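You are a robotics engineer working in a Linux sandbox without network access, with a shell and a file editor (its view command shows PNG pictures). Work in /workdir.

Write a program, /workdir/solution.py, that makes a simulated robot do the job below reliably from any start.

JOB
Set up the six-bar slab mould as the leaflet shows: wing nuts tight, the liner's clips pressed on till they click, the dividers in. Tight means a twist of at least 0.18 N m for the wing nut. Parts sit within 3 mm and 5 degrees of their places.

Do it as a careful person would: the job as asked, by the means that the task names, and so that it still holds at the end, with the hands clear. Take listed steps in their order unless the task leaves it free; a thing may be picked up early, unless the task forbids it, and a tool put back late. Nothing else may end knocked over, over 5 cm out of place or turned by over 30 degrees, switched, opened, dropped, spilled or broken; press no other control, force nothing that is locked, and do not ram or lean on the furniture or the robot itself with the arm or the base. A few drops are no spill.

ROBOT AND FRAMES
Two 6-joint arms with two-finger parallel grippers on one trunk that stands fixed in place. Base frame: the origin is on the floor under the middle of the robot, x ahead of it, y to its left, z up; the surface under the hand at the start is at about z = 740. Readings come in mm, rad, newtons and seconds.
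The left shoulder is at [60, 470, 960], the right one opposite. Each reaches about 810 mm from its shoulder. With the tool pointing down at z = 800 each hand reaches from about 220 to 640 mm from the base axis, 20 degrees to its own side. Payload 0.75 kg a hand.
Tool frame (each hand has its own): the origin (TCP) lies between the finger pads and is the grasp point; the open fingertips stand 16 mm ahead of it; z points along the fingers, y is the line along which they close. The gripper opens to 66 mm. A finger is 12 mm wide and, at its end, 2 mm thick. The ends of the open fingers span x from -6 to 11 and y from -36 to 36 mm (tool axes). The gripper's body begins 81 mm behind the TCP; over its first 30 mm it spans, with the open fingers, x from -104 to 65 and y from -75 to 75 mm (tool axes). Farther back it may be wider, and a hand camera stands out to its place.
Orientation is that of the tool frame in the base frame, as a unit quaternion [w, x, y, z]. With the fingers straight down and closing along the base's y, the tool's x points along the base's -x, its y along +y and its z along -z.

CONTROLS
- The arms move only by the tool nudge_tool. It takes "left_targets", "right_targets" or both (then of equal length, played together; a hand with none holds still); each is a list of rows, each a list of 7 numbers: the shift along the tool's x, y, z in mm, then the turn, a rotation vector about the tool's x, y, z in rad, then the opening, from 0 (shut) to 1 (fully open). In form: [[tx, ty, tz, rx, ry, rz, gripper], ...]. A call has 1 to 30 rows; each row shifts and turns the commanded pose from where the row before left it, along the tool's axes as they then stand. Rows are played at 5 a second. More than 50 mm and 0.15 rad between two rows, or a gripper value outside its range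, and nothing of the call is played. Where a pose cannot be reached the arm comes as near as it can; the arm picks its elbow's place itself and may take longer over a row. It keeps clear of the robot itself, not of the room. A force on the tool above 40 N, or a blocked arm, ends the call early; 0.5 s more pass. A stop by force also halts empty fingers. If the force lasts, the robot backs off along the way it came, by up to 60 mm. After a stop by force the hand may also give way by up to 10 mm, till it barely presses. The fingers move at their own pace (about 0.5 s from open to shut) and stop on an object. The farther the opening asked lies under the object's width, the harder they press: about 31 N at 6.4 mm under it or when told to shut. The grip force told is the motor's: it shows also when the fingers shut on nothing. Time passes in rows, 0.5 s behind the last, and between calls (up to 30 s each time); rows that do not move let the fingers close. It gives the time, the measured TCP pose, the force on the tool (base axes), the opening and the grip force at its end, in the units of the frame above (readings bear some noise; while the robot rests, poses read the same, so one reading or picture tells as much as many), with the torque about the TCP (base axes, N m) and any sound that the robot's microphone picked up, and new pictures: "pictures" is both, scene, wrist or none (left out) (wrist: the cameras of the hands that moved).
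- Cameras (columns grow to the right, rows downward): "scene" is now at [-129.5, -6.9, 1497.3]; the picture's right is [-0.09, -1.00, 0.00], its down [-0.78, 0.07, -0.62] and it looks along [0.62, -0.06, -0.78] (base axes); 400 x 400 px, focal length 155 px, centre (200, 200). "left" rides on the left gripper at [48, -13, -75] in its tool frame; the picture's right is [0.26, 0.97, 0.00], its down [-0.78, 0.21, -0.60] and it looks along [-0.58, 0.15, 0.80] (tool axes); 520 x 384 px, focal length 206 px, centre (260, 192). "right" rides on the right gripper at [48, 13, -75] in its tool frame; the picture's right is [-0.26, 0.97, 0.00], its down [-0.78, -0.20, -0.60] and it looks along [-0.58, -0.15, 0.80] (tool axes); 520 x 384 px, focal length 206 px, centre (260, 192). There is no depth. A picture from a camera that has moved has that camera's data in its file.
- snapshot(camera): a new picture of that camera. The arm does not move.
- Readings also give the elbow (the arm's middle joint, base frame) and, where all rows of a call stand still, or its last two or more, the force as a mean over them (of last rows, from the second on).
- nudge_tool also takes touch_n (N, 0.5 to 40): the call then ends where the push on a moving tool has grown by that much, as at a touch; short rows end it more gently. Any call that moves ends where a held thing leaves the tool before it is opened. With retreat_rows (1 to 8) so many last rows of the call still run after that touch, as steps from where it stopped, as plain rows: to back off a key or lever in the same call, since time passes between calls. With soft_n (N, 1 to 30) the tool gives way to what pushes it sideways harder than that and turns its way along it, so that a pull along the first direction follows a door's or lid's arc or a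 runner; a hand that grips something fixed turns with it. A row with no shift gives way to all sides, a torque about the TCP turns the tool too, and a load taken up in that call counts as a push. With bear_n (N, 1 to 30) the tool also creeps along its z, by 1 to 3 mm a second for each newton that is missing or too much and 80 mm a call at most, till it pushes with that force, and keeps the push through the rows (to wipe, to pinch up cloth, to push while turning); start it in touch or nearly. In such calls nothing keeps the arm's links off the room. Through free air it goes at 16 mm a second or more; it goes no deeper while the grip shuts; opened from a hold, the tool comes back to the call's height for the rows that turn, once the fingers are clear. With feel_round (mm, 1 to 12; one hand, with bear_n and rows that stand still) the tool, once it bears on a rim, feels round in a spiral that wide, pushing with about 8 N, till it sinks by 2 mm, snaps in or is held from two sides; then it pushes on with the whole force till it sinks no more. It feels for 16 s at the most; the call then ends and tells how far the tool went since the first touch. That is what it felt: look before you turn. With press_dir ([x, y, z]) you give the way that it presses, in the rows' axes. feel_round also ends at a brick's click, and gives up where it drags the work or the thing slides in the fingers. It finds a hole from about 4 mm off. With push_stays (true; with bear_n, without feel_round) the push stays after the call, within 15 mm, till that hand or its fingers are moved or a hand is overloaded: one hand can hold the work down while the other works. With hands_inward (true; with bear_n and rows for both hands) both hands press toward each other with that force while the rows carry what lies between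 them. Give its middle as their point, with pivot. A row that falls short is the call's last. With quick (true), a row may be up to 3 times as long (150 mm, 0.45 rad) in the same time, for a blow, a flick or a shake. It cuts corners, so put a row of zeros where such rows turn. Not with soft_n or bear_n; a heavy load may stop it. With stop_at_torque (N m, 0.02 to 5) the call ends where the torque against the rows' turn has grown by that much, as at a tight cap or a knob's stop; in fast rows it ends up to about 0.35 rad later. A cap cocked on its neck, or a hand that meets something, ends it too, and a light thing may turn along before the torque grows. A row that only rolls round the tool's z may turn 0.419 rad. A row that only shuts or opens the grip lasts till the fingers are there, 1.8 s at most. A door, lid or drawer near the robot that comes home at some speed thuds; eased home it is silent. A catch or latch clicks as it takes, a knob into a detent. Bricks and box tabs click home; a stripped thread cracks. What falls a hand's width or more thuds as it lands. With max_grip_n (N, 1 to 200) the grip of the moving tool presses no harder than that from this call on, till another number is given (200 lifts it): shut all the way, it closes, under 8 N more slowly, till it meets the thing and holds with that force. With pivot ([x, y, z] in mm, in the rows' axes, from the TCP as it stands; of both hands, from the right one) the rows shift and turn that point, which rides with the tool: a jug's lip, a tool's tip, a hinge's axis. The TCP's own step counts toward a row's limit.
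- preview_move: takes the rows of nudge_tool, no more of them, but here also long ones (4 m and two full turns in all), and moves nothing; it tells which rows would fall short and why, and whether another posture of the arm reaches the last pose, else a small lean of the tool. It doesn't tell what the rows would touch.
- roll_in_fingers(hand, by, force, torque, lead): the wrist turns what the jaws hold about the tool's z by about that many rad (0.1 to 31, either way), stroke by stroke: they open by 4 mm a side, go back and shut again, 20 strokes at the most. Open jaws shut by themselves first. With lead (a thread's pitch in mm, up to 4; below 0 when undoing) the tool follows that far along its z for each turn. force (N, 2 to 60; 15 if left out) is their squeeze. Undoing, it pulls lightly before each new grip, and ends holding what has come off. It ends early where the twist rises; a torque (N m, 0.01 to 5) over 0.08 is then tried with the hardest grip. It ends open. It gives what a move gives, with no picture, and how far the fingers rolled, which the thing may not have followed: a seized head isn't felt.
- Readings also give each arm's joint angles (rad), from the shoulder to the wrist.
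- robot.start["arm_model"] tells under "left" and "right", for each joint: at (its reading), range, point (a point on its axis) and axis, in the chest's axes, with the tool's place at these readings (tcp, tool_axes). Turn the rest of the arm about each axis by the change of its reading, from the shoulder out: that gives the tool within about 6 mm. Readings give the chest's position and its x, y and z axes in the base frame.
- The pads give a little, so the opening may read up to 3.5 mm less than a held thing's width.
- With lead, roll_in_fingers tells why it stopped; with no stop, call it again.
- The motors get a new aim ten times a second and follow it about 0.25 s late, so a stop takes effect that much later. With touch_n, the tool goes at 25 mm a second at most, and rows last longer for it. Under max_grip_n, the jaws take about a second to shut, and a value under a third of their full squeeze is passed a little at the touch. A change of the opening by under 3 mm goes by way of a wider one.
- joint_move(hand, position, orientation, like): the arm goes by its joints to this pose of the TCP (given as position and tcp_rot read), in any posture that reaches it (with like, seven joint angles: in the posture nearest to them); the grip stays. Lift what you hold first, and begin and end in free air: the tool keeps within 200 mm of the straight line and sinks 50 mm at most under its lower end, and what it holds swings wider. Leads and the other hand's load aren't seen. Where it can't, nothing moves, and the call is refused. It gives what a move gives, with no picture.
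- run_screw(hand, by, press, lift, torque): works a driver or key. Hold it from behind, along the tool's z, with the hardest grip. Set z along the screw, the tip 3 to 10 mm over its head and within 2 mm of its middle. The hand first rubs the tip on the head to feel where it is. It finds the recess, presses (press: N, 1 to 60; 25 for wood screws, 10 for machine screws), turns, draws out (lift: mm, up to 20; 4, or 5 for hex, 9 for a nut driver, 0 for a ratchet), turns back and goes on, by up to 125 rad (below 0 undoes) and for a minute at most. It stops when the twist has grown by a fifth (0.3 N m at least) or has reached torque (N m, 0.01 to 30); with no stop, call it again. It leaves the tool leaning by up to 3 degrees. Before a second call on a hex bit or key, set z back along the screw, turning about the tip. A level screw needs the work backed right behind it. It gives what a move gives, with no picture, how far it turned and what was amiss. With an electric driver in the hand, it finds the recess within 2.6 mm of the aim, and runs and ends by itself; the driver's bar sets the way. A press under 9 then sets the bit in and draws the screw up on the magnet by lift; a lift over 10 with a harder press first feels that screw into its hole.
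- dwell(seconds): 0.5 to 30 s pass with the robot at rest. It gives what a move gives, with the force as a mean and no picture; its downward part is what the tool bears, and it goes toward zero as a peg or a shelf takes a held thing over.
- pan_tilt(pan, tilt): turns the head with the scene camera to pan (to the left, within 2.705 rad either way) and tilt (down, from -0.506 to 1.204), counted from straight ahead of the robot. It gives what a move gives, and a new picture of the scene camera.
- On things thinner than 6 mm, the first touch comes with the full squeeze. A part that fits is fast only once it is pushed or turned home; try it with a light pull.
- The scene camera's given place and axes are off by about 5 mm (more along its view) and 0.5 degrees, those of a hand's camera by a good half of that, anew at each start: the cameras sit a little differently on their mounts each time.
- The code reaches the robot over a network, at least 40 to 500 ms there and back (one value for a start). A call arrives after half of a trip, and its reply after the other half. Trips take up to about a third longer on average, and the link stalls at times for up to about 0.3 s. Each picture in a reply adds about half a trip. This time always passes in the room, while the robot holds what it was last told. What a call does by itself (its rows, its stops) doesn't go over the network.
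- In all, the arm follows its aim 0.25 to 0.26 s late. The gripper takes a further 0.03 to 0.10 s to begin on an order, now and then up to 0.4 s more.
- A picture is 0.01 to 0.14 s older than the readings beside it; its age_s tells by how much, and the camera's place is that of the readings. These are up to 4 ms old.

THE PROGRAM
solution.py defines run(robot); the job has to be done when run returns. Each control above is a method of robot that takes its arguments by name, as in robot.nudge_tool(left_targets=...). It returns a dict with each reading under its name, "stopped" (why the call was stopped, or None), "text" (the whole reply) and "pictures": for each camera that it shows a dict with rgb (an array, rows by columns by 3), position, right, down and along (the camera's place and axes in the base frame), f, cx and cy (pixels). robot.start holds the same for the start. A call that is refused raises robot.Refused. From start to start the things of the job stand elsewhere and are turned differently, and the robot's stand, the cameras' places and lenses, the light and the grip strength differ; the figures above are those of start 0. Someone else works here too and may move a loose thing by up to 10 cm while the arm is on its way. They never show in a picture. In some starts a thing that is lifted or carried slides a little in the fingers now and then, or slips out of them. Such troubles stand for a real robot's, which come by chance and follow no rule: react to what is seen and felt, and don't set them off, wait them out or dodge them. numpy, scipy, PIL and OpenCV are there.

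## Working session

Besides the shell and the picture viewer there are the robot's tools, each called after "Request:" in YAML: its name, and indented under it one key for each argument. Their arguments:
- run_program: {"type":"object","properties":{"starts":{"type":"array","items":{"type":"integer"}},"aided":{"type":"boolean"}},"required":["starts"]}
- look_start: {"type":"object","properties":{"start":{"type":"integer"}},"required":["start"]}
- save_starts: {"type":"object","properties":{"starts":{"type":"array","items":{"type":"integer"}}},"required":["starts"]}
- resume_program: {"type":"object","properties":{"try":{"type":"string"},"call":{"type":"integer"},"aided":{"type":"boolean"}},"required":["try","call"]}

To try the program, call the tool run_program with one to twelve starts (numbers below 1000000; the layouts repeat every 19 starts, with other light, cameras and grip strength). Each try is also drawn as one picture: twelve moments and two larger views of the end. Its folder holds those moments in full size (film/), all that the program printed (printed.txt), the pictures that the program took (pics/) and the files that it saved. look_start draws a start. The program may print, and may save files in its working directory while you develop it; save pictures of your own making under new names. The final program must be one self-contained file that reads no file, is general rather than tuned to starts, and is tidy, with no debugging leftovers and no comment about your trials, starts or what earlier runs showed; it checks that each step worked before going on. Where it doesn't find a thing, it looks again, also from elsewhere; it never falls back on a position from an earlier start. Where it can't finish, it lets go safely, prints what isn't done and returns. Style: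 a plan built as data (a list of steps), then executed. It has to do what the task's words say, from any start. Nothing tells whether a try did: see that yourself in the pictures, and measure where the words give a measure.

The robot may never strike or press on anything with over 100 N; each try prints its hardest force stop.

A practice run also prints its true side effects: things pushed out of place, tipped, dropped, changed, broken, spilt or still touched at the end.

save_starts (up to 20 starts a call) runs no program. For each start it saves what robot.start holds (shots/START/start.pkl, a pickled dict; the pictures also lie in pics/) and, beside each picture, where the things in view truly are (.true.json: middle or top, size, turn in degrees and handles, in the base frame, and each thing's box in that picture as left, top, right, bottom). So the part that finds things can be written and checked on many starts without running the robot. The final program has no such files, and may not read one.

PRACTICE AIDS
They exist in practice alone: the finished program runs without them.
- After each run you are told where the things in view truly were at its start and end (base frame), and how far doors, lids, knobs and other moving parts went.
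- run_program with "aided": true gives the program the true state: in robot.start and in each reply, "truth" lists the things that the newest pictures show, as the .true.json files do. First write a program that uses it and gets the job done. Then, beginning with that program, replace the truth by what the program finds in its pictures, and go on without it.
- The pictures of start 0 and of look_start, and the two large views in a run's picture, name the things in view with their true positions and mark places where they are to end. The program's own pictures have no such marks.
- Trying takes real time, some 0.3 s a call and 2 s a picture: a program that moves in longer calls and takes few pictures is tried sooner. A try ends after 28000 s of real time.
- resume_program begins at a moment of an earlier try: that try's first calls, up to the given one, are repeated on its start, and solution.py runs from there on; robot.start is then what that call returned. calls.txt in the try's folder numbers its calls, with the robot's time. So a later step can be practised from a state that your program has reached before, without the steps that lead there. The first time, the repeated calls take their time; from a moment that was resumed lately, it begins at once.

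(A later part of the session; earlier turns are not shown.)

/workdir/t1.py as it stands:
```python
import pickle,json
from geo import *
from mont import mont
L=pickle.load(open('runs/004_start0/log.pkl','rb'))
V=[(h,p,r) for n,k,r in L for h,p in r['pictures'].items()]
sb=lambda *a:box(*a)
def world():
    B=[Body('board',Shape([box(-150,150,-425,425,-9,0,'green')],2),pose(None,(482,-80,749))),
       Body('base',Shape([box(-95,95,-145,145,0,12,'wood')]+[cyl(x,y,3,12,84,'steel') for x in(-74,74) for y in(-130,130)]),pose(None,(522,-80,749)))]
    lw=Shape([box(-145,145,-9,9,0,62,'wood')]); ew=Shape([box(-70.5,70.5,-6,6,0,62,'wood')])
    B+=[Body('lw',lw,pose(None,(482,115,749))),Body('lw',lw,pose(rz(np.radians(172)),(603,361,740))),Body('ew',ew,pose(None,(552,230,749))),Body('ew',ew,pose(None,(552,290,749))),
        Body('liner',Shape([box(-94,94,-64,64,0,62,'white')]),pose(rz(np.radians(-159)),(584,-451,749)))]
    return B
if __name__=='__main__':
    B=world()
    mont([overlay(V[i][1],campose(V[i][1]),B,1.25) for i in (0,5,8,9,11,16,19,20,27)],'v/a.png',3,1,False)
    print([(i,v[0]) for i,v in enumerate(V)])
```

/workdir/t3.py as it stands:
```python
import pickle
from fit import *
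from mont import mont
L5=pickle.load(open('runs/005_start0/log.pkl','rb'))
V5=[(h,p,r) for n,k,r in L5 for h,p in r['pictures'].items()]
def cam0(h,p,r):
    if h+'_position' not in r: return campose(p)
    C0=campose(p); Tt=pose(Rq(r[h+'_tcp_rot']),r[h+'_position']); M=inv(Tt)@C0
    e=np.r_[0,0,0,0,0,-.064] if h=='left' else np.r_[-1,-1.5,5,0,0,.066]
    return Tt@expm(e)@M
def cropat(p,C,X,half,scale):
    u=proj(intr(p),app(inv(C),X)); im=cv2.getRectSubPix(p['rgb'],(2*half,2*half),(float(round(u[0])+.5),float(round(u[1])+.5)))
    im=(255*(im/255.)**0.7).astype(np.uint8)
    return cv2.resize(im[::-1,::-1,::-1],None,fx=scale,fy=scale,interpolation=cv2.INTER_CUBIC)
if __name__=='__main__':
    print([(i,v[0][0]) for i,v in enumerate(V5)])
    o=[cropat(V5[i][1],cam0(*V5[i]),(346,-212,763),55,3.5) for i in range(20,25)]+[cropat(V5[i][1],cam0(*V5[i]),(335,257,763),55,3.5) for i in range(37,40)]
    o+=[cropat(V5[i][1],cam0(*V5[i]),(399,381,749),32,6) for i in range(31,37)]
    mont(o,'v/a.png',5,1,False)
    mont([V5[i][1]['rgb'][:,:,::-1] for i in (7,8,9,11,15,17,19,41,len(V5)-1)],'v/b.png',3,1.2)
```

```bash
cd /workdir; ls; cat kin.py; cat geo.py; cat fit.py
```

```text
__pycache__
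cams.pkl
dims.pkl
dims.py
fit.py
geo.py
kin.py
mont.py
pics
runs
shots
solution.py
start0
t1.py
t2.pkl
t2.py
t3.py
t4.py
t5.py
t6.py
t7.py
t8.py
v
import numpy as np
from scipy.spatial.transform import Rotation as Rot
def Rq(q): return Rot.from_quat([q[1],q[2],q[3],q[0]]).as_matrix()
def qR(R):
    q=Rot.from_matrix(R).as_quat(); return [float(q[3]),float(q[0]),float(q[1]),float(q[2])]
def rx(a): c,s=np.cos(a),np.sin(a); return np.array([[1,0,0],[0,c,-s],[0,s,c]])
def ry(a): c,s=np.cos(a),np.sin(a); return np.array([[c,0,s],[0,1,0],[-s,0,c]])
def rz(a): c,s=np.cos(a),np.sin(a); return np.array([[c,-s,0],[s,c,0],[0,0,1]])
DOWN=np.diag([-1.,1,-1])
def ori(yaw=0,pitch=0,roll=0):
    return rz(np.radians(yaw))@ry(-np.radians(pitch))@DOWN@rz(np.radians(roll))
SIDE={'left':1,'right':-1}
def fk(h,q):
    s=SIDE[h]
    R=rz(-s*q[0])@ry(q[1]); p=np.array([60,470*s,960.])+R@[60,0,300]
    R=R@ry(q[2]); p=p+R@[0,0,300]
    R=R@rz(-s*q[3])@ry(q[4])@rz(-s*q[5])
    return p+R@[0,0,200],R
def q6(r,h): q=list(r[h+'_joint angles']); return np.array(q[:2]+q[3:])
LIM=np.array([[-3.054,3.054],[-1.815,1.2217],[0.035,3.106],[-3.054,3.054],[-1.8326,2.199],[-3.054,3.054]])
UP=np.hypot(60,300); BEND=np.arctan2(60,300)
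def ik(h,p,R,flip=False):
    s=SIDE[h]; w=np.asarray(p,float)-200*R[:,2]-[60,470*s,960.]
    d=np.linalg.norm(w)
    if d>UP+300-0.01: return None
    yaw=np.arctan2(w[1],w[0]); el=np.arctan2(np.hypot(w[0],w[1]),w[2])
    a=np.arccos((UP**2+d*d-300**2)/(2*UP*d)); b=np.pi-np.arccos((UP**2+300**2-d*d)/(2*UP*300))
    q1=el-a-BEND; q2=b+BEND
    M=(rz(yaw)@ry(q1+q2)).T@R
    q4=np.arccos(np.clip(M[2,2],-1,1)); a3=np.arctan2(M[1,2],M[0,2]); a5=np.arctan2(M[2,1],-M[2,0])
    if flip: q4=-q4; a3-=np.pi*np.sign(a3); a5-=np.pi*np.sign(a5)
    return np.array([-s*yaw,q1,q2,-s*a3,q4,-s*a5])
def q7(q): return [float(x) for x in (q[0],q[1],0,q[2],q[3],q[4],q[5])]
import numpy as np, cv2
from scipy.spatial import ConvexHull
from scipy.spatial.transform import Rotation as Rot
from kin import *
def pose(R=None,t=(0,0,0)):
    T=np.eye(4)
    if R is not None: T[:3,:3]=R
    T[:3,3]=t; return T
def inv(T): return pose(T[:3,:3].T,-T[:3,:3].T@T[:3,3])
def app(T,P): return np.asarray(P,float)@T[:3,:3].T+T[:3,3]
def expm(d): return pose(Rot.from_rotvec(d[3:]).as_matrix(),d[:3])
def logm(T): return np.r_[T[:3,3],Rot.from_matrix(T[:3,:3]).as_rotvec()]
class Solid:
    def __init__(s,pts,mat):
        pts=np.asarray(pts,float); H=ConvexHull(pts); s.mat=mat
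        _,i=np.unique(np.round(H.equations,4),axis=0,return_index=True); s.planes=H.equations[i]
        s.v=pts[H.vertices]; on=(np.abs(s.v@s.planes[:,:3].T+s.planes[:,3])<1e-3).astype(int)
        a,b=np.nonzero(np.triu(on@on.T>=2,1)); s.edges=np.stack([s.v[a],s.v[b]],1); s.pts=pts; s.ei=np.c_[H.vertices[a],H.vertices[b]]
        s.c=(s.v.min(0)+s.v.max(0))/2; s.r=np.linalg.norm(s.v-s.c,axis=1).max()
def box(x0,x1,y0,y1,z0,z1,mat): return Solid([(x,y,z) for x in(x0,x1) for y in(y0,y1) for z in(z0,z1)],mat)
def cyl(x,y,r,z0,z1,mat,n=16):
    a=np.arange(n)*2*np.pi/n
    return Solid([(x+r*np.cos(t),y+r*np.sin(t),z) for t in a for z in(z0,z1)],mat)
class Shape:
    def __init__(s,solids,step=1.0):
        s.solids=solids; P=[];D=[];I=[];L=[];off=0
        for k,so in enumerate(solids):
            for (a,b),ei in zip(so.edges,so.ei):
                l=np.linalg.norm(b-a); n=max(1,int(round(l/step)))
                if l<0.3: continue
                P.append(a+(b-a)*((np.arange(n)+.5)/n)[:,None]); D.append(np.tile((b-a)/n,(n,1))); I.append(np.full(n,k)); L.append(np.c_[np.tile(ei+off,(n,1)),(np.arange(n)+.5)/n])
            off+=len(so.pts)
        s.P=np.vstack(P); s.D=np.vstack(D); s.I=np.concatenate(I); s.L=np.vstack(L); s.pts=np.vstack([so.pts for so in solids])
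class Body:
    def __init__(s,name,shape,T): s.name=name; s.shape=shape; s.T=T
def campose(p): 
    R=np.stack([p['right'],p['down'],p['along']],1); U,_,V=np.linalg.svd(R); return pose(U@V,p['position'])
def cast(C,dirs,bodies):
    """dirs in camera frame with z=1. returns depth, body, solid, world normal"""
    n=len(dirs); dep=np.full(n,np.inf); bi=np.full(n,-1); si=np.full(n,-1); nor=np.zeros((n,3))
    un=dirs/np.linalg.norm(dirs,axis=1)[:,None]
    for k,b in enumerate(bodies):
        M=inv(b.T)@C; o=M[:3,3]; d=dirs@M[:3,:3].T; u=un@M[:3,:3].T
        for j,so in enumerate(b.shape.solids):
            v=so.c-o; vv=v@v
            idx=np.nonzero(u@v>np.sqrt(vv-so.r**2))[0] if vv>so.r**2 else np.arange(n)
            if not len(idx): continue
            den=d[idx]@so.planes[:,:3].T; num=-(so.planes[:,:3]@o+so.planes[:,3])
            t=num/np.where(np.abs(den)<1e-12,1e-12,den)
            te=np.where(den<0,t,-np.inf); f=te.argmax(1); t0=te[np.arange(len(idx)),f]; t1=np.where(den>=0,t,np.inf).min(1)
            ok=(t0<t1)&(t0>1)&(t0<dep[idx]); i=idx[ok]
            dep[i]=t0[ok]; bi[i]=k; si[i]=j; nor[i]=so.planes[f[ok],:3]@b.T[:3,:3].T
    return dep,bi,si,nor
def proj(K,X): return X[...,:2]/X[...,2:]*K[0]+K[1:]
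def rays(K,u): return np.c_[(u-K[1:])/K[0],np.ones(len(u))]
def intr(p): return np.array([p['f'],p['cx']-.5,p['cy']-.5])
def samples(C,K,size,bodies,which=None,gap=3.0):
    out=[]
    for k,b in enumerate(bodies):
        if which is not None and b not in which: continue
        M=inv(C)@b.T; X=app(M,b.shape.P); i=np.nonzero(X[:,2]>15)[0]; X=X[i]
        u=proj(K,X); ok=(u>2).all(1)&(u<np.array(size)-3).all(1); i=i[ok];X=X[ok];u=u[ok]
        t=proj(K,X+b.shape.D[i]@M[:3,:3].T*.1)-u; l=np.linalg.norm(t,axis=1)+1e-9
        keep=np.diff(np.floor(np.cumsum(l*10)/gap+.5),prepend=0)>0
        nn=np.c_[-t[:,1],t[:,0]]/l[:,None]
        out.append(np.c_[np.full(len(i),k),b.shape.I[i],b.shape.P[i],u,nn,X[:,2],i][keep])
    S=np.vstack(out); n=len(S); u=S[:,5:7]; nn=S[:,7:9]
    dep,bi,si,nor=cast(C,rays(K,np.vstack([u+nn*.05,u-nn*.05])),bodies)
    z=S[:,9]; tol=0.4+z*0.004
    da,db=dep[:n],dep[n:]
    front=(np.minimum(da,db)>z-tol)&((bi[:n]==S[:,0])|(bi[n:]==S[:,0]))&((np.abs(da-z)<tol*4)|(np.abs(db-z)<tol*4))
    mats=np.array([bodies[b].shape.solids[s].mat if b>=0 else 'none' for b,s in zip(bi,si)])
    with np.errstate(invalid='ignore'):
        diff=(mats[:n]!=mats[n:])|((nor[:n]*nor[n:]).sum(1)<0.8)|(np.abs(da-db)>tol*4)
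    ok=front&diff
    return dict(idx=S[ok,10].astype(int),body=S[ok,0].astype(int),solid=S[ok,1].astype(int),P=S[ok,2:5],u=u[ok],n=nn[ok],z=z[ok],matA=mats[:n][ok],matB=mats[n:][ok],norA=nor[:n][ok],norB=nor[n:][ok])
def overlay(p,C,bodies,scale=3,crop=None,col=(255,0,255),gap=1.5):
    im=cv2.resize(p['rgb'][:,:,::-1],None,fx=scale,fy=scale,interpolation=cv2.INTER_CUBIC)
    S=samples(C,intr(p),p['rgb'].shape[1::-1],bodies,gap=gap)
    for u in S['u']: cv2.circle(im,tuple(int(v) for v in ((u+.5)*scale-.5)*16),int(16*0.7),col,-1,cv2.LINE_AA,4)
    if im.shape[1]!=im.shape[0]: im=im[::-1,::-1]
    if crop: x0,y0,x1,y1=crop; im=im[int(y0*scale):int(y1*scale),int(x0*scale):int(x1*scale)]
    return im.copy()
from geo import *
from scipy.ndimage import map_coordinates
PAL={'green':((125,150,120),(50,40,25)),'table':((112,112,114),(50,50,50)),'base':((250,230,180),(70,50,25)),'wood':((215,165,115),(155,105,50)),
 'batten':((235,185,130),(110,75,35)),'white':((235,235,230),(165,165,155)),'blue':((90,150,230),(35,75,140)),'steel':((120,120,120),(110,100,85)),
 'hole':((40,25,10),(40,25,10)),'black':((55,55,55),(20,20,20)),'finger':((25,25,22),(25,25,22)),'none':((100,95,90),(100,95,90)),'paper':((210,205,190),(210,205,190))}
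def feat(c):
    l=np.log(np.asarray(c,np.float32)+12); return np.stack([l.mean(-1),2.5*(l[...,0]-l[...,1]),2.5*(l[...,2]-l[...,1])],-1)
def colour(m,nz):
    c=np.array([PAL[k] for k in m],float); w=np.clip(nz,0,1)[:,None]; return c[:,0]*w+c[:,1]*(1-w)
def fingermask(p):
    im=p['rgb']
    if im.shape[0]==im.shape[1]: d=(im.max(2)<50).astype(np.uint8); return cv2.dilate(d,np.ones((3,3)))>0
    d=cv2.morphologyEx((cv2.blur(im,(3,3)).max(2)<62).astype(np.uint8),cv2.MORPH_OPEN,np.ones((5,5)))
    n,l,st,_=cv2.connectedComponentsWithStats(d); m=np.isin(l,[i for i in range(1,n) if st[i,4]>8000])
    return cv2.dilate(m.astype(np.uint8),np.ones((7,7)))>0
def grab(F,u): return cv2.remap(F,u[...,0].astype(np.float32),u[...,1].astype(np.float32),cv2.INTER_LINEAR,borderMode=cv2.BORDER_REPLICATE)
def match(p,S,R,mask):
    if 'F' not in p: p['I']=cv2.GaussianBlur(p['rgb'].astype(np.float32),(0,0),0.6); p['F']=feat(p['I'])
    s=np.arange(-R-3,R+3.01,0.5); U=S['u'][:,None]+S['n'][:,None]*s[:,None]; t=S['n'][:,None,::-1]*[1,-1]
    pf=sum(grab(p['F'],U+k*t) for k in(-1.2,0,1.2))/3; pi=sum(grab(p['I'],U+k*t) for k in(-1.2,0,1.2))/3
    A=feat(colour(S['matA'],S['norA'][:,2])); B=feat(colour(S['matB'],S['norB'][:,2])); D=A-B; dn=np.linalg.norm(D,axis=1); D=D/(dn[:,None]+1e-6)
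    g=pf[:,8:-4]-pf[:,4:-8]; gi=np.linalg.norm(pi[:,7:-5]-pi[:,5:-7],axis=2); s=s[6:-6]
    gn=np.linalg.norm(g,axis=2); cos=(g*D[:,None]).sum(2)/(gn+1e-6)
    cos=np.where((dn<0.25)[:,None]|np.isin(S['matA'],('steel','none'))[:,None]|np.isin(S['matB'],('steel','none'))[:,None],0.8,cos)
    ca=np.linalg.norm(pf[:,11:-1,1:]-A[:,None,1:],axis=2); cb=np.linalg.norm(pf[:,1:-11,1:]-B[:,None,1:],axis=2)
    sc=np.clip((cos-0.3)/0.5,0,1)*gn**2/(gn**2+0.15**2)*(0.15+0.85*np.exp(-ca**2/0.5))*(0.15+0.85*np.exp(-cb**2/0.5))
    pk=np.zeros_like(sc,bool); pk[:,1:-1]=(gi[:,1:-1]>gi[:,:-2])&(gi[:,1:-1]>=gi[:,2:])
    off=np.zeros_like(gi); off[:,1:-1]=0.25*(gi[:,:-2]-gi[:,2:])/np.minimum(gi[:,:-2]-2*gi[:,1:-1]+gi[:,2:],-1e-6)
    m=grab(mask.astype(np.float32),U[:,6:-6])>0.1
    return s+np.clip(off,-.25,.25),sc*pk*~m,m[:,len(s)//2]
def jac(K,X,n):
    a=n*K[0]/X[:,2:]; return np.c_[a,-(a*X[:,:2]).sum(1)/X[:,2]]
def localise(p,C,bodies,sched=((20,(12,9,7,5)),(10,(4,3,2,1.5)),(3,(1,.7,.5,.5))),prior=(5,0.06)):
    K=intr(p); size=p['rgb'].shape[1::-1]; mask=fingermask(p); C0=C.copy(); W=np.diag([prior[0]**-2]*3+[prior[1]**-2]*3)
    for R,sig in sched:
        S=samples(C,K,size,bodies); s,sc,hid=match(p,S,R,mask)
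        Xw=np.array([app(bodies[b].T,P) for b,P in zip(S['body'],S['P'])])
        for sg in np.repeat(sig,2):
            X=app(inv(C),Xw); cur=((proj(K,X)-S['u'])*S['n']).sum(1)
            d=s-cur[:,None]; w=sc*np.exp(-d*d/(2*sg*sg)); ws=w.sum(1); r=(w*d).sum(1)/(ws+1e-9); wt=ws/(ws+0.15)
            a=jac(K,X,S['n']); J=-np.c_[a,np.cross(X,a)]; wt=wt/(sg*sg*10)
            H=J.T@(J*wt[:,None])+W; dx=np.linalg.solve(H,J.T@(wt*r)-W@logm(inv(C0)@C)); C=C@expm(dx)
    S['r']=r; S['w']=ws; S['hid']=hid; S['obs']=S['u']+S['n']*(cur+r)[:,None]
    return C,H,S
```

```bash
cd /workdir; cat dims.py; cat solution.py; cat mont.py; ls runs runs/* | head -60
```

```text
import pickle,sys
from fit import *
from mont import mont
from t1 import V
from t3 import V5,cam0
from types import SimpleNamespace as NS
P0=dict(tn=-210,tl=600,tr=-600,tf=480,bx=40,by=0,sx=74,sy=130,sr=3,bh=6,bw=10,bg=1,bl=80,bs=50,gy=101,gw=7,gd=6,hr=4,hy=130,hx=0,
 lt=4,lf=4,lwx=603,lwy=361,lwa=172,lix=584,liy=-451,lia=-159,slot=30,sw=2,sd=28,ssd=28,rky=35,rkw=7,rkh=20,rk0=-138,rk1=-22,
 fx=215,fy=170,fy1=-170,ftx=330,ftz=310,fz=-9,rib=2,ribw=4,ribd=6,ribh=40,fa=-4.3,ribk=32,
 cl=16,cw=13,cb=17,co=14,cf=16,ck=5,ct=1.5,c1x=346,c1y=-212,c1a=142,c2x=335,c2y=257,c2a=-168,nx=399,ny=381,na=-94,nh=9,nr=6.5,nb=3,nt=1.5,w1=13,w2=17.5,w2z=13,w3=9,w3z=16,w0z=3,w4=14,w4z=7)
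try: P0.update(pickle.load(open('dims.pkl','rb')))
except Exception: pass
class Raw:
    def __init__(s,pts,mat): s.pts=np.array(pts,float); s.mat=mat
def rbox(x0,x1,y0,y1,z0,z1,mat): return Raw([(x,y,z) for x in(x0,x1) for y in(y0,y1) for z in(z0,z1)],mat)
def rcyl(x,y,r,z0,z1,mat,n=16): return Raw([(x+r*np.cos(t),y+r*np.sin(t),z) for t in np.arange(n)*2*np.pi/n for z in(z0,z1)],mat)
def model(P):
    p=NS(**P); d=np.radians; O=pose(None,(482,-80,749)); M=[]
    a=95+p.bg; b=145+p.bg
    fix=[rbox(-150,150,-425,425,-9,0,'green'),rbox(p.tn,p.tf,p.tr,p.tl,-39,-9,'table')]
    for s in(1,-1):
        fix+=[rbox(40+s*a,40+s*(a+p.bw),-p.bl,p.bl,0,p.bh,'batten'),rbox(40-p.bs,40+p.bs,s*b,s*(b+p.bw),0,p.bh,'batten')]
        y=-300+s*p.rky
        for x0,x1 in((p.rk0,-127),(-123,-82),(-78,-37),(-33,p.rk1)): fix.append(rbox(x0,x1,y-p.rkw,y+p.rkw,0,p.rkh,'batten'))
    M.append(('fix',fix,O))
    M.append(('leaf',[rbox(0,2,-p.fy1,p.fy1,0,p.ftz,'paper')],O@pose(rz(d(p.fa))@ry(d(p.ftx)),(p.fx,p.fy,p.fz))))
    M.append(('base',[rbox(-95,95,-145,145,0,12,'base')]+[rcyl(x*p.sx,y*p.sy,p.sr,12,84,'steel') for x in(-1,1) for y in(-1,1)],O@pose(None,(p.bx,p.by,0))))
    lw=[rbox(-145,145,-9,9-p.gd,0,62,'wood'),rbox(-p.gy+p.gw,p.gy-p.gw,9-p.gd,9,0,62,'wood')]
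    for s in(1,-1): lw+=[rbox(s*(p.gy+p.gw),s*145,9-p.gd,9,0,62,'wood'),rcyl(s*p.hy,p.hx,p.hr,61,62.05,'hole')]
    ew=[rbox(-70.5,70.5,-6,6,0,62,'wood')]
    M+=[('lw',lw,pose(None,(482,115,749))),('lw2',lw,pose(rz(d(p.lwa)),(p.lwx,p.lwy,740))),('ew',ew,pose(None,(552,230,749))),('ew',ew,pose(None,(552,290,749)))]
    li=[rbox(-94,94,-64,64,0,p.lf,'white')]
    for s in(1,-1):
        li+=[rbox(-94,94,s*64,s*(64-p.lt),0,62,'white'),rbox(s*94,s*(94-p.lt),-64,64,0,62,'white')]
        for k in(1,-1): li.append(rbox(s*(94-p.lt),s*(94-p.lt-p.ribd),k*p.rib,k*p.ribw,p.lf,p.ribh,'white'))
    M.append(('liner',li,pose(rz(d(p.lia)),(p.lix,p.liy,749))))
    ld=[rbox(-89,89,-1.5,1.5,0,56-p.sd,'blue'),rbox(-p.slot+p.sw,p.slot-p.sw,-1.5,1.5,0,56,'blue')]+[rbox(s*(p.slot+p.sw),s*89,-1.5,1.5,0,56,'blue') for s in(1,-1)]
    sd=[rbox(-59,59,-1.5,1.5,p.ssd,56,'blue')]+[rbox(s*p.sw,s*59,-1.5,1.5,0,56,'blue') for s in(1,-1)]
    M+=[('ld',ld,pose(rz(d(-90)),(447,-380,752))),('sd',sd,pose(rz(d(-90)),(402,-380,752))),('sd',sd,pose(rz(d(-90)),(357,-380,752)))]
    cl=[rbox(-p.cl,p.cl,-p.cw,p.cw,p.cb,29,'black')]
    for s in(1,-1):
        cl+=[rbox(-16,16,s*p.co,s*(p.co-p.ct),p.ck,p.cb,'black'),Raw([(x,s*(y-k),z) for x in(-16,16) for y,z in((p.co,p.ck),(p.cf,0)) for k in(0,p.ct)],'black')]
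    M+=[('clip',cl,pose(rz(d(p.c1a)),(p.c1x,p.c1y,749))),('clip',cl,pose(rz(d(p.c2a)),(p.c2x,p.c2y,749)))]
    nu=[rcyl(0,0,p.nr,0,p.nh,'steel'),rcyl(0,0,p.nb,p.nh-1,p.nh+.05,'hole')]
    for s in(1,-1): nu.append(Raw([(s*x,y,z) for y in(-p.nt,p.nt) for x,z in((6,p.w0z),(p.w4,p.w4z),(p.w2,p.w2z),(p.w1+3,17.5),(p.w1,18),(p.w3,p.w3z),(6,p.nh))],'steel'))
    M.append(('nut',nu,pose(rz(d(p.na)),(p.nx,p.ny,740))))
    return M
def bodies(M): return [Body(n,Shape([Solid(r.pts,r.mat) for r in rs],1 if n!='fix' else 2),T) for n,rs,T in M]
def allpts(M): return [app(T,np.vstack([r.pts for r in rs])) for n,rs,T in M]
VV=[v for v in V[3:]+V5[3:] if v[0]!='scene' and v[2].get(v[0]+'_grip_width',66)>60]
try: CS=pickle.load(open('cams.pkl','rb'))
except Exception: CS=[cam0(*v) for v in VV]
def step(P,R,sg,keys):
    M=model(P); B=bodies(M); A=allpts(M); dA=[]
    for k in keys:
        Q=dict(P); Q[k]+=.01; dA.append([(x-y)/.01 for x,y in zip(allpts(model(Q)),A)])
    H=np.eye(len(keys))*0.02; g=np.zeros(len(keys)); rr=[]
    for i,(h,p,r) in enumerate(VV):
        CS[i],_,_=localise(p,CS[i],B,((max(R,3),(sg*1.5,sg,sg)),),prior=(3,.02)); C=CS[i]; K=intr(p)
        S=samples(C,K,(520,384),B); s,sc,hid=match(p,S,R,fingermask(p)); w=sc*np.exp(-s*s/(2*sg*sg)); ws=w.sum(1); r=(w*s).sum(1)/(ws+1e-9); wt=ws/(ws+.15)/(sg*sg*5)
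        Xw=np.array([app(B[b].T,x) for b,x in zip(S['body'],S['P'])]); X=app(inv(C),Xw); a=jac(K,X,S['n']); aw=a@C[:3,:3].T
        Jp=np.zeros((len(r),len(keys)))
        for b in np.unique(S['body']):
            m=S['body']==b; Lx=B[b].shape.L[S['idx'][m]]; i0=Lx[:,0].astype(int); i1=Lx[:,1].astype(int); f=Lx[:,2:]
            for j in range(len(keys)): Jp[m,j]=((dA[j][b][i0]*(1-f)+dA[j][b][i1]*f)*aw[m]).sum(1)
        Jc=-np.c_[a,np.cross(X,a)]; Hc=Jc.T@(Jc*wt[:,None])+np.diag([.1]*3+[2500]*3); Hx=Jp.T@(Jc*wt[:,None])
        H+=Jp.T@(Jp*wt[:,None])-Hx@np.linalg.solve(Hc,Hx.T); g+=Jp.T@(wt*r)-Hx@np.linalg.solve(Hc,Jc.T@(wt*r)); rr.append(r[ws>.2])
    dx=np.linalg.solve(H,g)
    for k,x in zip(keys,dx): P[k]+=float(x)
    print(R,sg,'rms',np.concatenate(rr).std(),len(np.concatenate(rr)),flush=True)
    return np.sqrt(np.diag(np.linalg.inv(H)))
if __name__=='__main__':
    P=dict(P0); keys=list(P)
    for a in sys.argv[2:]: k,v=a.split('='); P[k]=float(v)
    for R,sg in eval(sys.argv[1]): sd=step(P,R,sg,keys)
    print(' '.join(f'{k}={P[k]:.2f}'+(f'({s:.1f})' if s>.15 else '') for k,s in zip(keys,sd)))
    pickle.dump(P,open('dims.pkl','wb')); pickle.dump(CS,open('cams.pkl','wb'))
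    B=bodies(model(P))
    mont([overlay(VV[i][1],CS[i],B,1.25,gap=2.5) for i in (0,6,13,19,22,26,28,34,len(VV)-6)],'v/a.png',3,1,False)
import sys; sys.path.insert(0,'/workdir')
import numpy as np, pickle, time, os
from kin import *
def run(robot):
    log=[('start',None,robot.start)]
    def call(name,**k):
        try: r=getattr(robot,name)(**k)
        except robot.Refused as e:
            print('refused',name,k,e); return None
        log.append((name,k,r)); return r
    g={'left':1,'right':1}
    def jm(h,p,R,snap=True):
        q=ik(h,p,R)
        if q is None: print('noik',h,p); return
        r=call('joint_move',hand=h,position=list(map(float,p)),orientation=qR(R),like=q7(q))
        if r is None or not snap: return
        r=call('nudge_tool',**{h+'_targets':[[0,0,0,0,0,0,g[h]]]},pictures='wrist')
    def look(h,t,yaw,pitch,d,x=15):
        R=ori(yaw,pitch); p=np.array(t)-R@[x,0,d]+[0,0,10]
        jm(h,p+[0,0,60],R,False); jm(h,p,R); jm(h,p+[0,0,60],R,False)
    def grip(h,o):
        g[h]=o; call('nudge_tool',**{h+'_targets':[[0,0,0,0,0,0,o]]*3},pictures='wrist')
    jm('left',[350,330,950],ori(0,0),False)
    jm('right',[600,-140,900],ori(15,38))
    for o in(.75,.5,.25,0,1): grip('right',o)
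    jm('right',[590,-160,950],ori(15,38),False)
    jm('right',[650,-190,875],ori(5,35))
    jm('right',[590,-160,950],ori(15,38),False)
    for yaw,pitch in((0,0),(0,35),(90,0),(90,35),(-90,10)): look('right',(402,-380,808),yaw,pitch,45)
    look('right',(447,-350,808),0,0,35);look('right',(447,-410,808),0,0,35)
    e=np.array([np.cos(np.radians(21)),np.sin(np.radians(21)),0])*88
    look('right',np.array([584,-451,811])+e,21,20,30,0); look('right',np.array([584,-451,811])-e,21,0,30,40); look('right',np.array([584,-451,811])-e,110,0,30,40)
    for yaw,pitch in((-38,0),(52,0),(52,40),(-38,40),(7,40)): look('right',(346,-212,770),yaw,pitch,40)
    jm('right',[350,-330,950],ori(0,0),False)
    jm('left',[560,60,900],ori(-30,38))
    for o in(.75,.5,.25,0,1): grip('left',o)
    jm('left',[450,200,950],ori(0,0),False)
    for yaw,pitch in((-4,0),(-4,35),(-49,25),(-94,0),(-94,35),(41,0)): look('left',(399,381,749),yaw,pitch,40)
    for yaw,pitch in((12,0),(12,40),(-78,40)): look('left',(335,257,770),yaw,pitch,40)
    for yaw,pitch in((0,0),(-90,0),(-90,30)): look('left',(368,115,811),yaw,pitch,35,35)
    look('left',(596,115,811),-45,20,40,20)
    look('left',(448,50,833),-45,0,35,20)
    jm('left',[380,100,950],ori(0,0),False)
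    jm('right',[380,-80,990],ori(90,50))
    jm('left',[380,100,950],ori(-90,0),False)
    call('snapshot',camera='right')
    pickle.dump(log,open('log.pkl','wb'))
import sys,cv2,numpy as np
def mont(files,out,cols=2,scale=1.8,flip=True):
    ims=[]
    for f in files:
        im=cv2.imread(f) if isinstance(f,str) else f
        if flip and im.shape[1]==520: im=im[::-1,::-1].copy()
        im=cv2.resize(im,None,fx=scale,fy=scale,interpolation=cv2.INTER_CUBIC)
        if isinstance(f,str): cv2.putText(im,f.split('/')[-1],(5,18),0,0.6,(0,255,255),2)
        ims.append(im)
    H=max(i.shape[0] for i in ims);W=max(i.shape[1] for i in ims)
    rows=(len(ims)+cols-1)//cols
    o=np.zeros((rows*H,cols*W,3),np.uint8)
    for k,i in enumerate(ims): o[k//cols*H:k//cols*H+i.shape[0],k%cols*W:k%cols*W+i.shape[1]]=i
    cv2.imwrite(out,o)
if __name__=='__main__':
    mont(sys.argv[4:],sys.argv[1],int(sys.argv[2]),float(sys.argv[3]))
runs:
002_start1
003_start0
004_start0
005_start0

runs/002_start1:
pics

runs/003_start0:
calls.txt
film
film.png
log.pkl
pics
printed.txt
solution.py

runs/004_start0:
calls.txt
film
film.png
log.pkl
pics
printed.txt
solution.py

runs/005_start0:
calls.txt
film
film.png
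log.pkl
pics
printed.txt
solution.py
```

```bash
cd /workdir; cat t1.py t3.py t6.py t8.py; ls pics runs/002_start1/pics start0/pics; ls runs/003_start0/pics | head -50; python3 mont.py v/a.png 1 2.5 start0/pics/000_scene.png
```

```text
import pickle,json
from geo import *
from mont import mont
L=pickle.load(open('runs/004_start0/log.pkl','rb'))
V=[(h,p,r) for n,k,r in L for h,p in r['pictures'].items()]
sb=lambda *a:box(*a)
def world():
    B=[Body('board',Shape([box(-150,150,-425,425,-9,0,'green')],2),pose(None,(482,-80,749))),
       Body('base',Shape([box(-95,95,-145,145,0,12,'wood')]+[cyl(x,y,3,12,84,'steel') for x in(-74,74) for y in(-130,130)]),pose(None,(522,-80,749)))]
    lw=Shape([box(-145,145,-9,9,0,62,'wood')]); ew=Shape([box(-70.5,70.5,-6,6,0,62,'wood')])
    B+=[Body('lw',lw,pose(None,(482,115,749))),Body('lw',lw,pose(rz(np.radians(172)),(603,361,740))),Body('ew',ew,pose(None,(552,230,749))),Body('ew',ew,pose(None,(552,290,749))),
        Body('liner',Shape([box(-94,94,-64,64,0,62,'white')]),pose(rz(np.radians(-159)),(584,-451,749)))]
    return B
if __name__=='__main__':
    B=world()
    mont([overlay(V[i][1],campose(V[i][1]),B,1.25) for i in (0,5,8,9,11,16,19,20,27)],'v/a.png',3,1,False)
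    print([(i,v[0]) for i,v in enumerate(V)])
import pickle
from fit import *
from mont import mont
L5=pickle.load(open('runs/005_start0/log.pkl','rb'))
V5=[(h,p,r) for n,k,r in L5 for h,p in r['pictures'].items()]
def cam0(h,p,r):
    if h+'_position' not in r: return campose(p)
    C0=campose(p); Tt=pose(Rq(r[h+'_tcp_rot']),r[h+'_position']); M=inv(Tt)@C0
    e=np.r_[0,0,0,0,0,-.064] if h=='left' else np.r_[-1,-1.5,5,0,0,.066]
    return Tt@expm(e)@M
def cropat(p,C,X,half,scale):
    u=proj(intr(p),app(inv(C),X)); im=cv2.getRectSubPix(p['rgb'],(2*half,2*half),(float(round(u[0])+.5),float(round(u[1])+.5)))
    im=(255*(im/255.)**0.7).astype(np.uint8)
    return cv2.resize(im[::-1,::-1,::-1],None,fx=scale,fy=scale,interpolation=cv2.INTER_CUBIC)
if __name__=='__main__':
    print([(i,v[0][0]) for i,v in enumerate(V5)])
    o=[cropat(V5[i][1],cam0(*V5[i]),(346,-212,763),55,3.5) for i in range(20,25)]+[cropat(V5[i][1],cam0(*V5[i]),(335,257,763),55,3.5) for i in range(37,40)]
    o+=[cropat(V5[i][1],cam0(*V5[i]),(399,381,749),32,6) for i in range(31,37)]
    mont(o,'v/a.png',5,1,False)
    mont([V5[i][1]['rgb'][:,:,::-1] for i in (7,8,9,11,15,17,19,41,len(V5)-1)],'v/b.png',3,1.2)
from dims import *
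from scipy.optimize import least_squares
import dims
B=[b for b in bodies(model(P0)) if b.name not in('leaf','nut')]
np.set_printoptions(precision=2,suppress=True,linewidth=200)
def frames(h,q):
    s=SIDE[h]; R=rz(-s*q[0]); p=np.array([60,470*s,960.]); F=[(p,np.array([0,0,-s]))]; F.append((p,R[:,1])); R=R@ry(q[1]); p1=p+R@[60,0,300]
    F.append((p1,R[:,1])); R=R@ry(q[2]); p2=p1+R@[0,0,300]; F.append((p2,-s*R[:,2])); R=R@rz(-s*q[3]); F.append((p2,R[:,1])); R=R@ry(q[4]); F.append((p2,-s*R[:,2])); R=R@rz(-s*q[5])
    return F,p,p1,p2,R
def grav(h,q):
    F,p,p1,p2,R=frames(h,q); ms=[(1,0.8,p+(p1-p)*.7),(2,0.75,p1+(p2-p1)*.65),(5,0.9,p2+R@[-8,0,90])]
    return np.array([sum(np.cross(c-F[j][0],[0,0,-9.81e-3*m])@F[j][1] for k,m,c in ms if k>=j) for j in range(6)])
for h in('left','right'):
    I=[i for i,v in enumerate(VV) if v[0]==h and h+'_position' in v[2]]
    Ms=[inv(pose(Rq(VV[i][2][h+'_tcp_rot']),VV[i][2][h+'_position']))@campose(VV[i][1]) for i in I]
    M=pose(Rot.from_matrix([m[:3,:3] for m in Ms]).mean().as_matrix(),np.mean([m[:3,3] for m in Ms],0)); print(h,M[:3,3],np.round(M[:3,:3].T,4).tolist(),np.std([m[:3,3] for m in Ms],0))
    D=[]
    for i in I:
        T=campose(VV[i][1])@inv(M); q=ik(h,T[:3,3],T[:3,:3]); C,H,S=localise(VV[i][1],CS[i],B,((3,(1,.7,.5)),))
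        if np.sqrt(np.diag(np.linalg.inv(H)))[:3].max()<.6: D.append((i,q,C,H,grav(h,q),VV[i][2]))
    def pred(x,q,g):
        p,R=fk(h,q+x[:6]+x[6:12]*g+x[24:30]*np.tanh(g/.02)); O=pose(None,(60,470*SIDE[h],960)); return O@expm(x[12:18])@inv(O)@pose(R,p)@expm(x[18:24])@M
    for name,sig in(('off',np.r_[[.05]*6,[1e-6]*6,[1e-3]*3,[1e-6]*3,[3]*3,[.005]*3,[1e-6]*6]),('off+g',np.r_[[.05]*6,[.02]*6,[1e-3]*3,[1e-6]*3,[3]*3,[.005]*3,[1e-6]*6]),('all',np.r_[[.05]*6,[.02]*6,[3]*3,[.005]*3,[3]*3,[.005]*3,[.01]*6])):
        def res(x): return np.concatenate([logm(M@inv(pred(x*sig,q,g))@C@inv(M))/np.r_[[.4]*3,[.002]*3] for i,q,C,H,g,r in D]+[x])
        x=least_squares(res,np.zeros(30),loss='soft_l1').x; e=res(x)[:-30].reshape(-1,6)*np.r_[[.4]*3,[.1146]*3]; x=x*sig
        print(name,len(D),'rms',e.std(0)); print('  off',np.degrees(x[:6]),'comp',np.degrees(x[6:12]),'base',x[12:15],np.degrees(x[15:18]),'mount',x[18:21],np.degrees(x[21:24]),'lash',np.degrees(x[24:]))
    for (i,q,C,H,g,r),ee in list(zip(D,e))[::2]: print(i,ee,q,np.array(r[h+'_force']))
from t3 import *
np.set_printoptions(precision=1,suppress=True)
ML=pose(np.array([[0.2552, 0.9669, 0.0001], [-0.776, 0.2048, -0.5966], [-0.5768, 0.1521, 0.8026]]).T,(48,-13,-75))
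ML=expm(np.r_[0,1.55,0.2,np.radians([-.1,.17,0])])@ML
K=np.array([205.7,259.5,191.5])
def ray(x,y,w,s):
    d=ML[:3,:3]@rays(K,np.array([[519-(x/1.9-.25),383-(y/1.9-.25)]]))[0]; o=ML[:3,3]-[0,s*w/2,0]; return o*[1,s,1],d*[1,s,1]
def tri(*rs):
    A=sum(np.eye(3)-np.outer(d,d)/(d@d) for o,d in rs); b=sum((np.eye(3)-np.outer(d,d)/(d@d))@o for o,d in rs); X=np.linalg.solve(A,b)
    return X,np.array([np.linalg.norm(np.cross(X-o,d))/np.linalg.norm(d) for o,d in rs])
D=dict(A=[(384,387,66,1),(441,401,33,1),(629,445,66,-1),(566,434,33,-1)],B=[(375,415,66,1),(431,430,33,1),(492,449,0,1),(629,481,66,-1),(559,465,33,-1)],
C=[(190,280,66,1),(297,302,33,1),(428,330,0,1),(815,413,66,-1),(658,380,33,-1)],D=[(107,273,66,1),(205,294,33,1),(285,318,0,1),(808,430,33,-1),(640,396,0,-1)],
E=[(45,108,66,1),(188,134,33,1),(365,160,0,1),(784,215,33,-1),(535,185,0,-1)],F=[(22,113,33,1),(175,133,0,1),(806,217,0,-1)],G=[(285,12,66,1),(878,57,66,-1),(733,46,33,-1)],
W=[(354,355,66,1),(419,369,33,1),(663,425,66,-1),(583,408,33,-1)],W2=[(283,44,66,1),(379,53,33,1),(858,96,66,-1),(717,85,33,-1)])
for k,v in D.items(): print(k,*tri(*[ray(*a) for a in v]))
def onplane(x,y,w,s,yy=0):
    o,d=ray(x,y,w,s); return o+d*(yy-o[1])/d[1]
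for pt in [(325,85),(318,40),(303,18),(150,278),(100,265),(50,235),(20,185),(20,140),(45,108)]: print(pt,onplane(*pt,66,1))
for pt in [(700,407),(745,380),(785,320),(803,260)]: print(pt,onplane(*pt,0,-1,31))
pics:

runs/002_start1/pics:
000_left.json
000_left.png
000_right.json
000_right.png
000_scene.json
000_scene.png

start0/pics:
000_left.json
000_left.png
000_right.json
000_right.png
000_scene.json
000_scene.png
000_left.json
000_left.png
000_right.json
000_right.png
000_scene.json
000_scene.png
002_left.json
002_left.png
004_right.json
004_right.png
006_right.json
006_right.png
010_right.json
010_right.png
013_right.json
013_right.png
018_right.json
018_right.png
020_right.json
020_right.png
022_left.json
022_left.png
025_left.json
025_left.png
027_left.json
027_left.png
029_left.json
029_left.png
```

View /workdir/v/a.png

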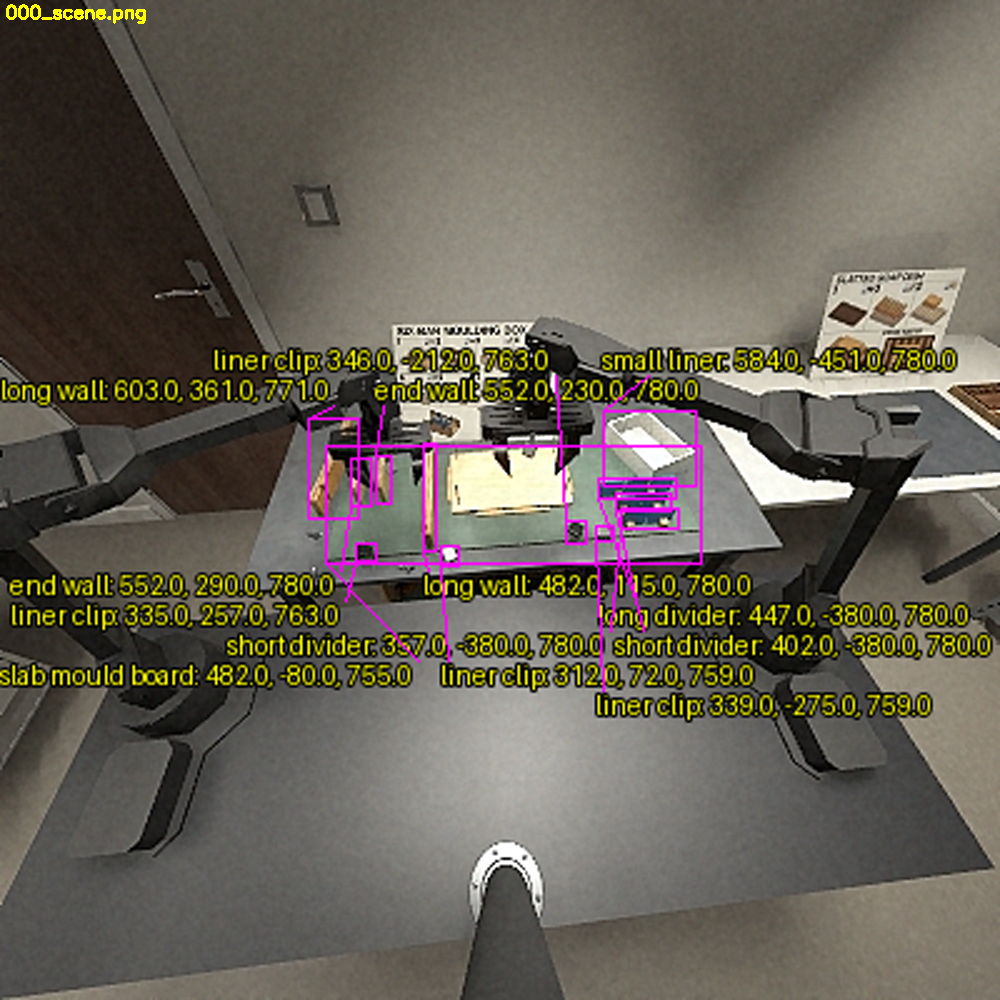

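```bash
cd /workdir; python3 mont.py v/a.png 3 1.2 runs/003_start0/pics/0{04_right,06_right,10_right,13_right,18_right,20_right,22_left,25_left,27_left}.png; cat runs/003_start0/calls.txt | cut -c1-200 | head -40
```

```text
1 1.4 s joint_move
2 1.6 s snapshot
3 3.2 s joint_move
4 3.4 s snapshot
5 4.6 s joint_move
6 4.8 s snapshot
7 6.3 s joint_move
8 6.5 s snapshot
9 7.9 s joint_move
10 8.1 s snapshot
11 10.9 s joint_move
12 11.1 s snapshot
13 12.9 s joint_move
14 13.1 s snapshot
15 14.8 s joint_move
16 15.0 s snapshot
17 16.4 s joint_move
18 16.6 s snapshot
19 17.9 s joint_move
20 18.1 s snapshot
21 19.9 s joint_move
22 20.1 s snapshot
```

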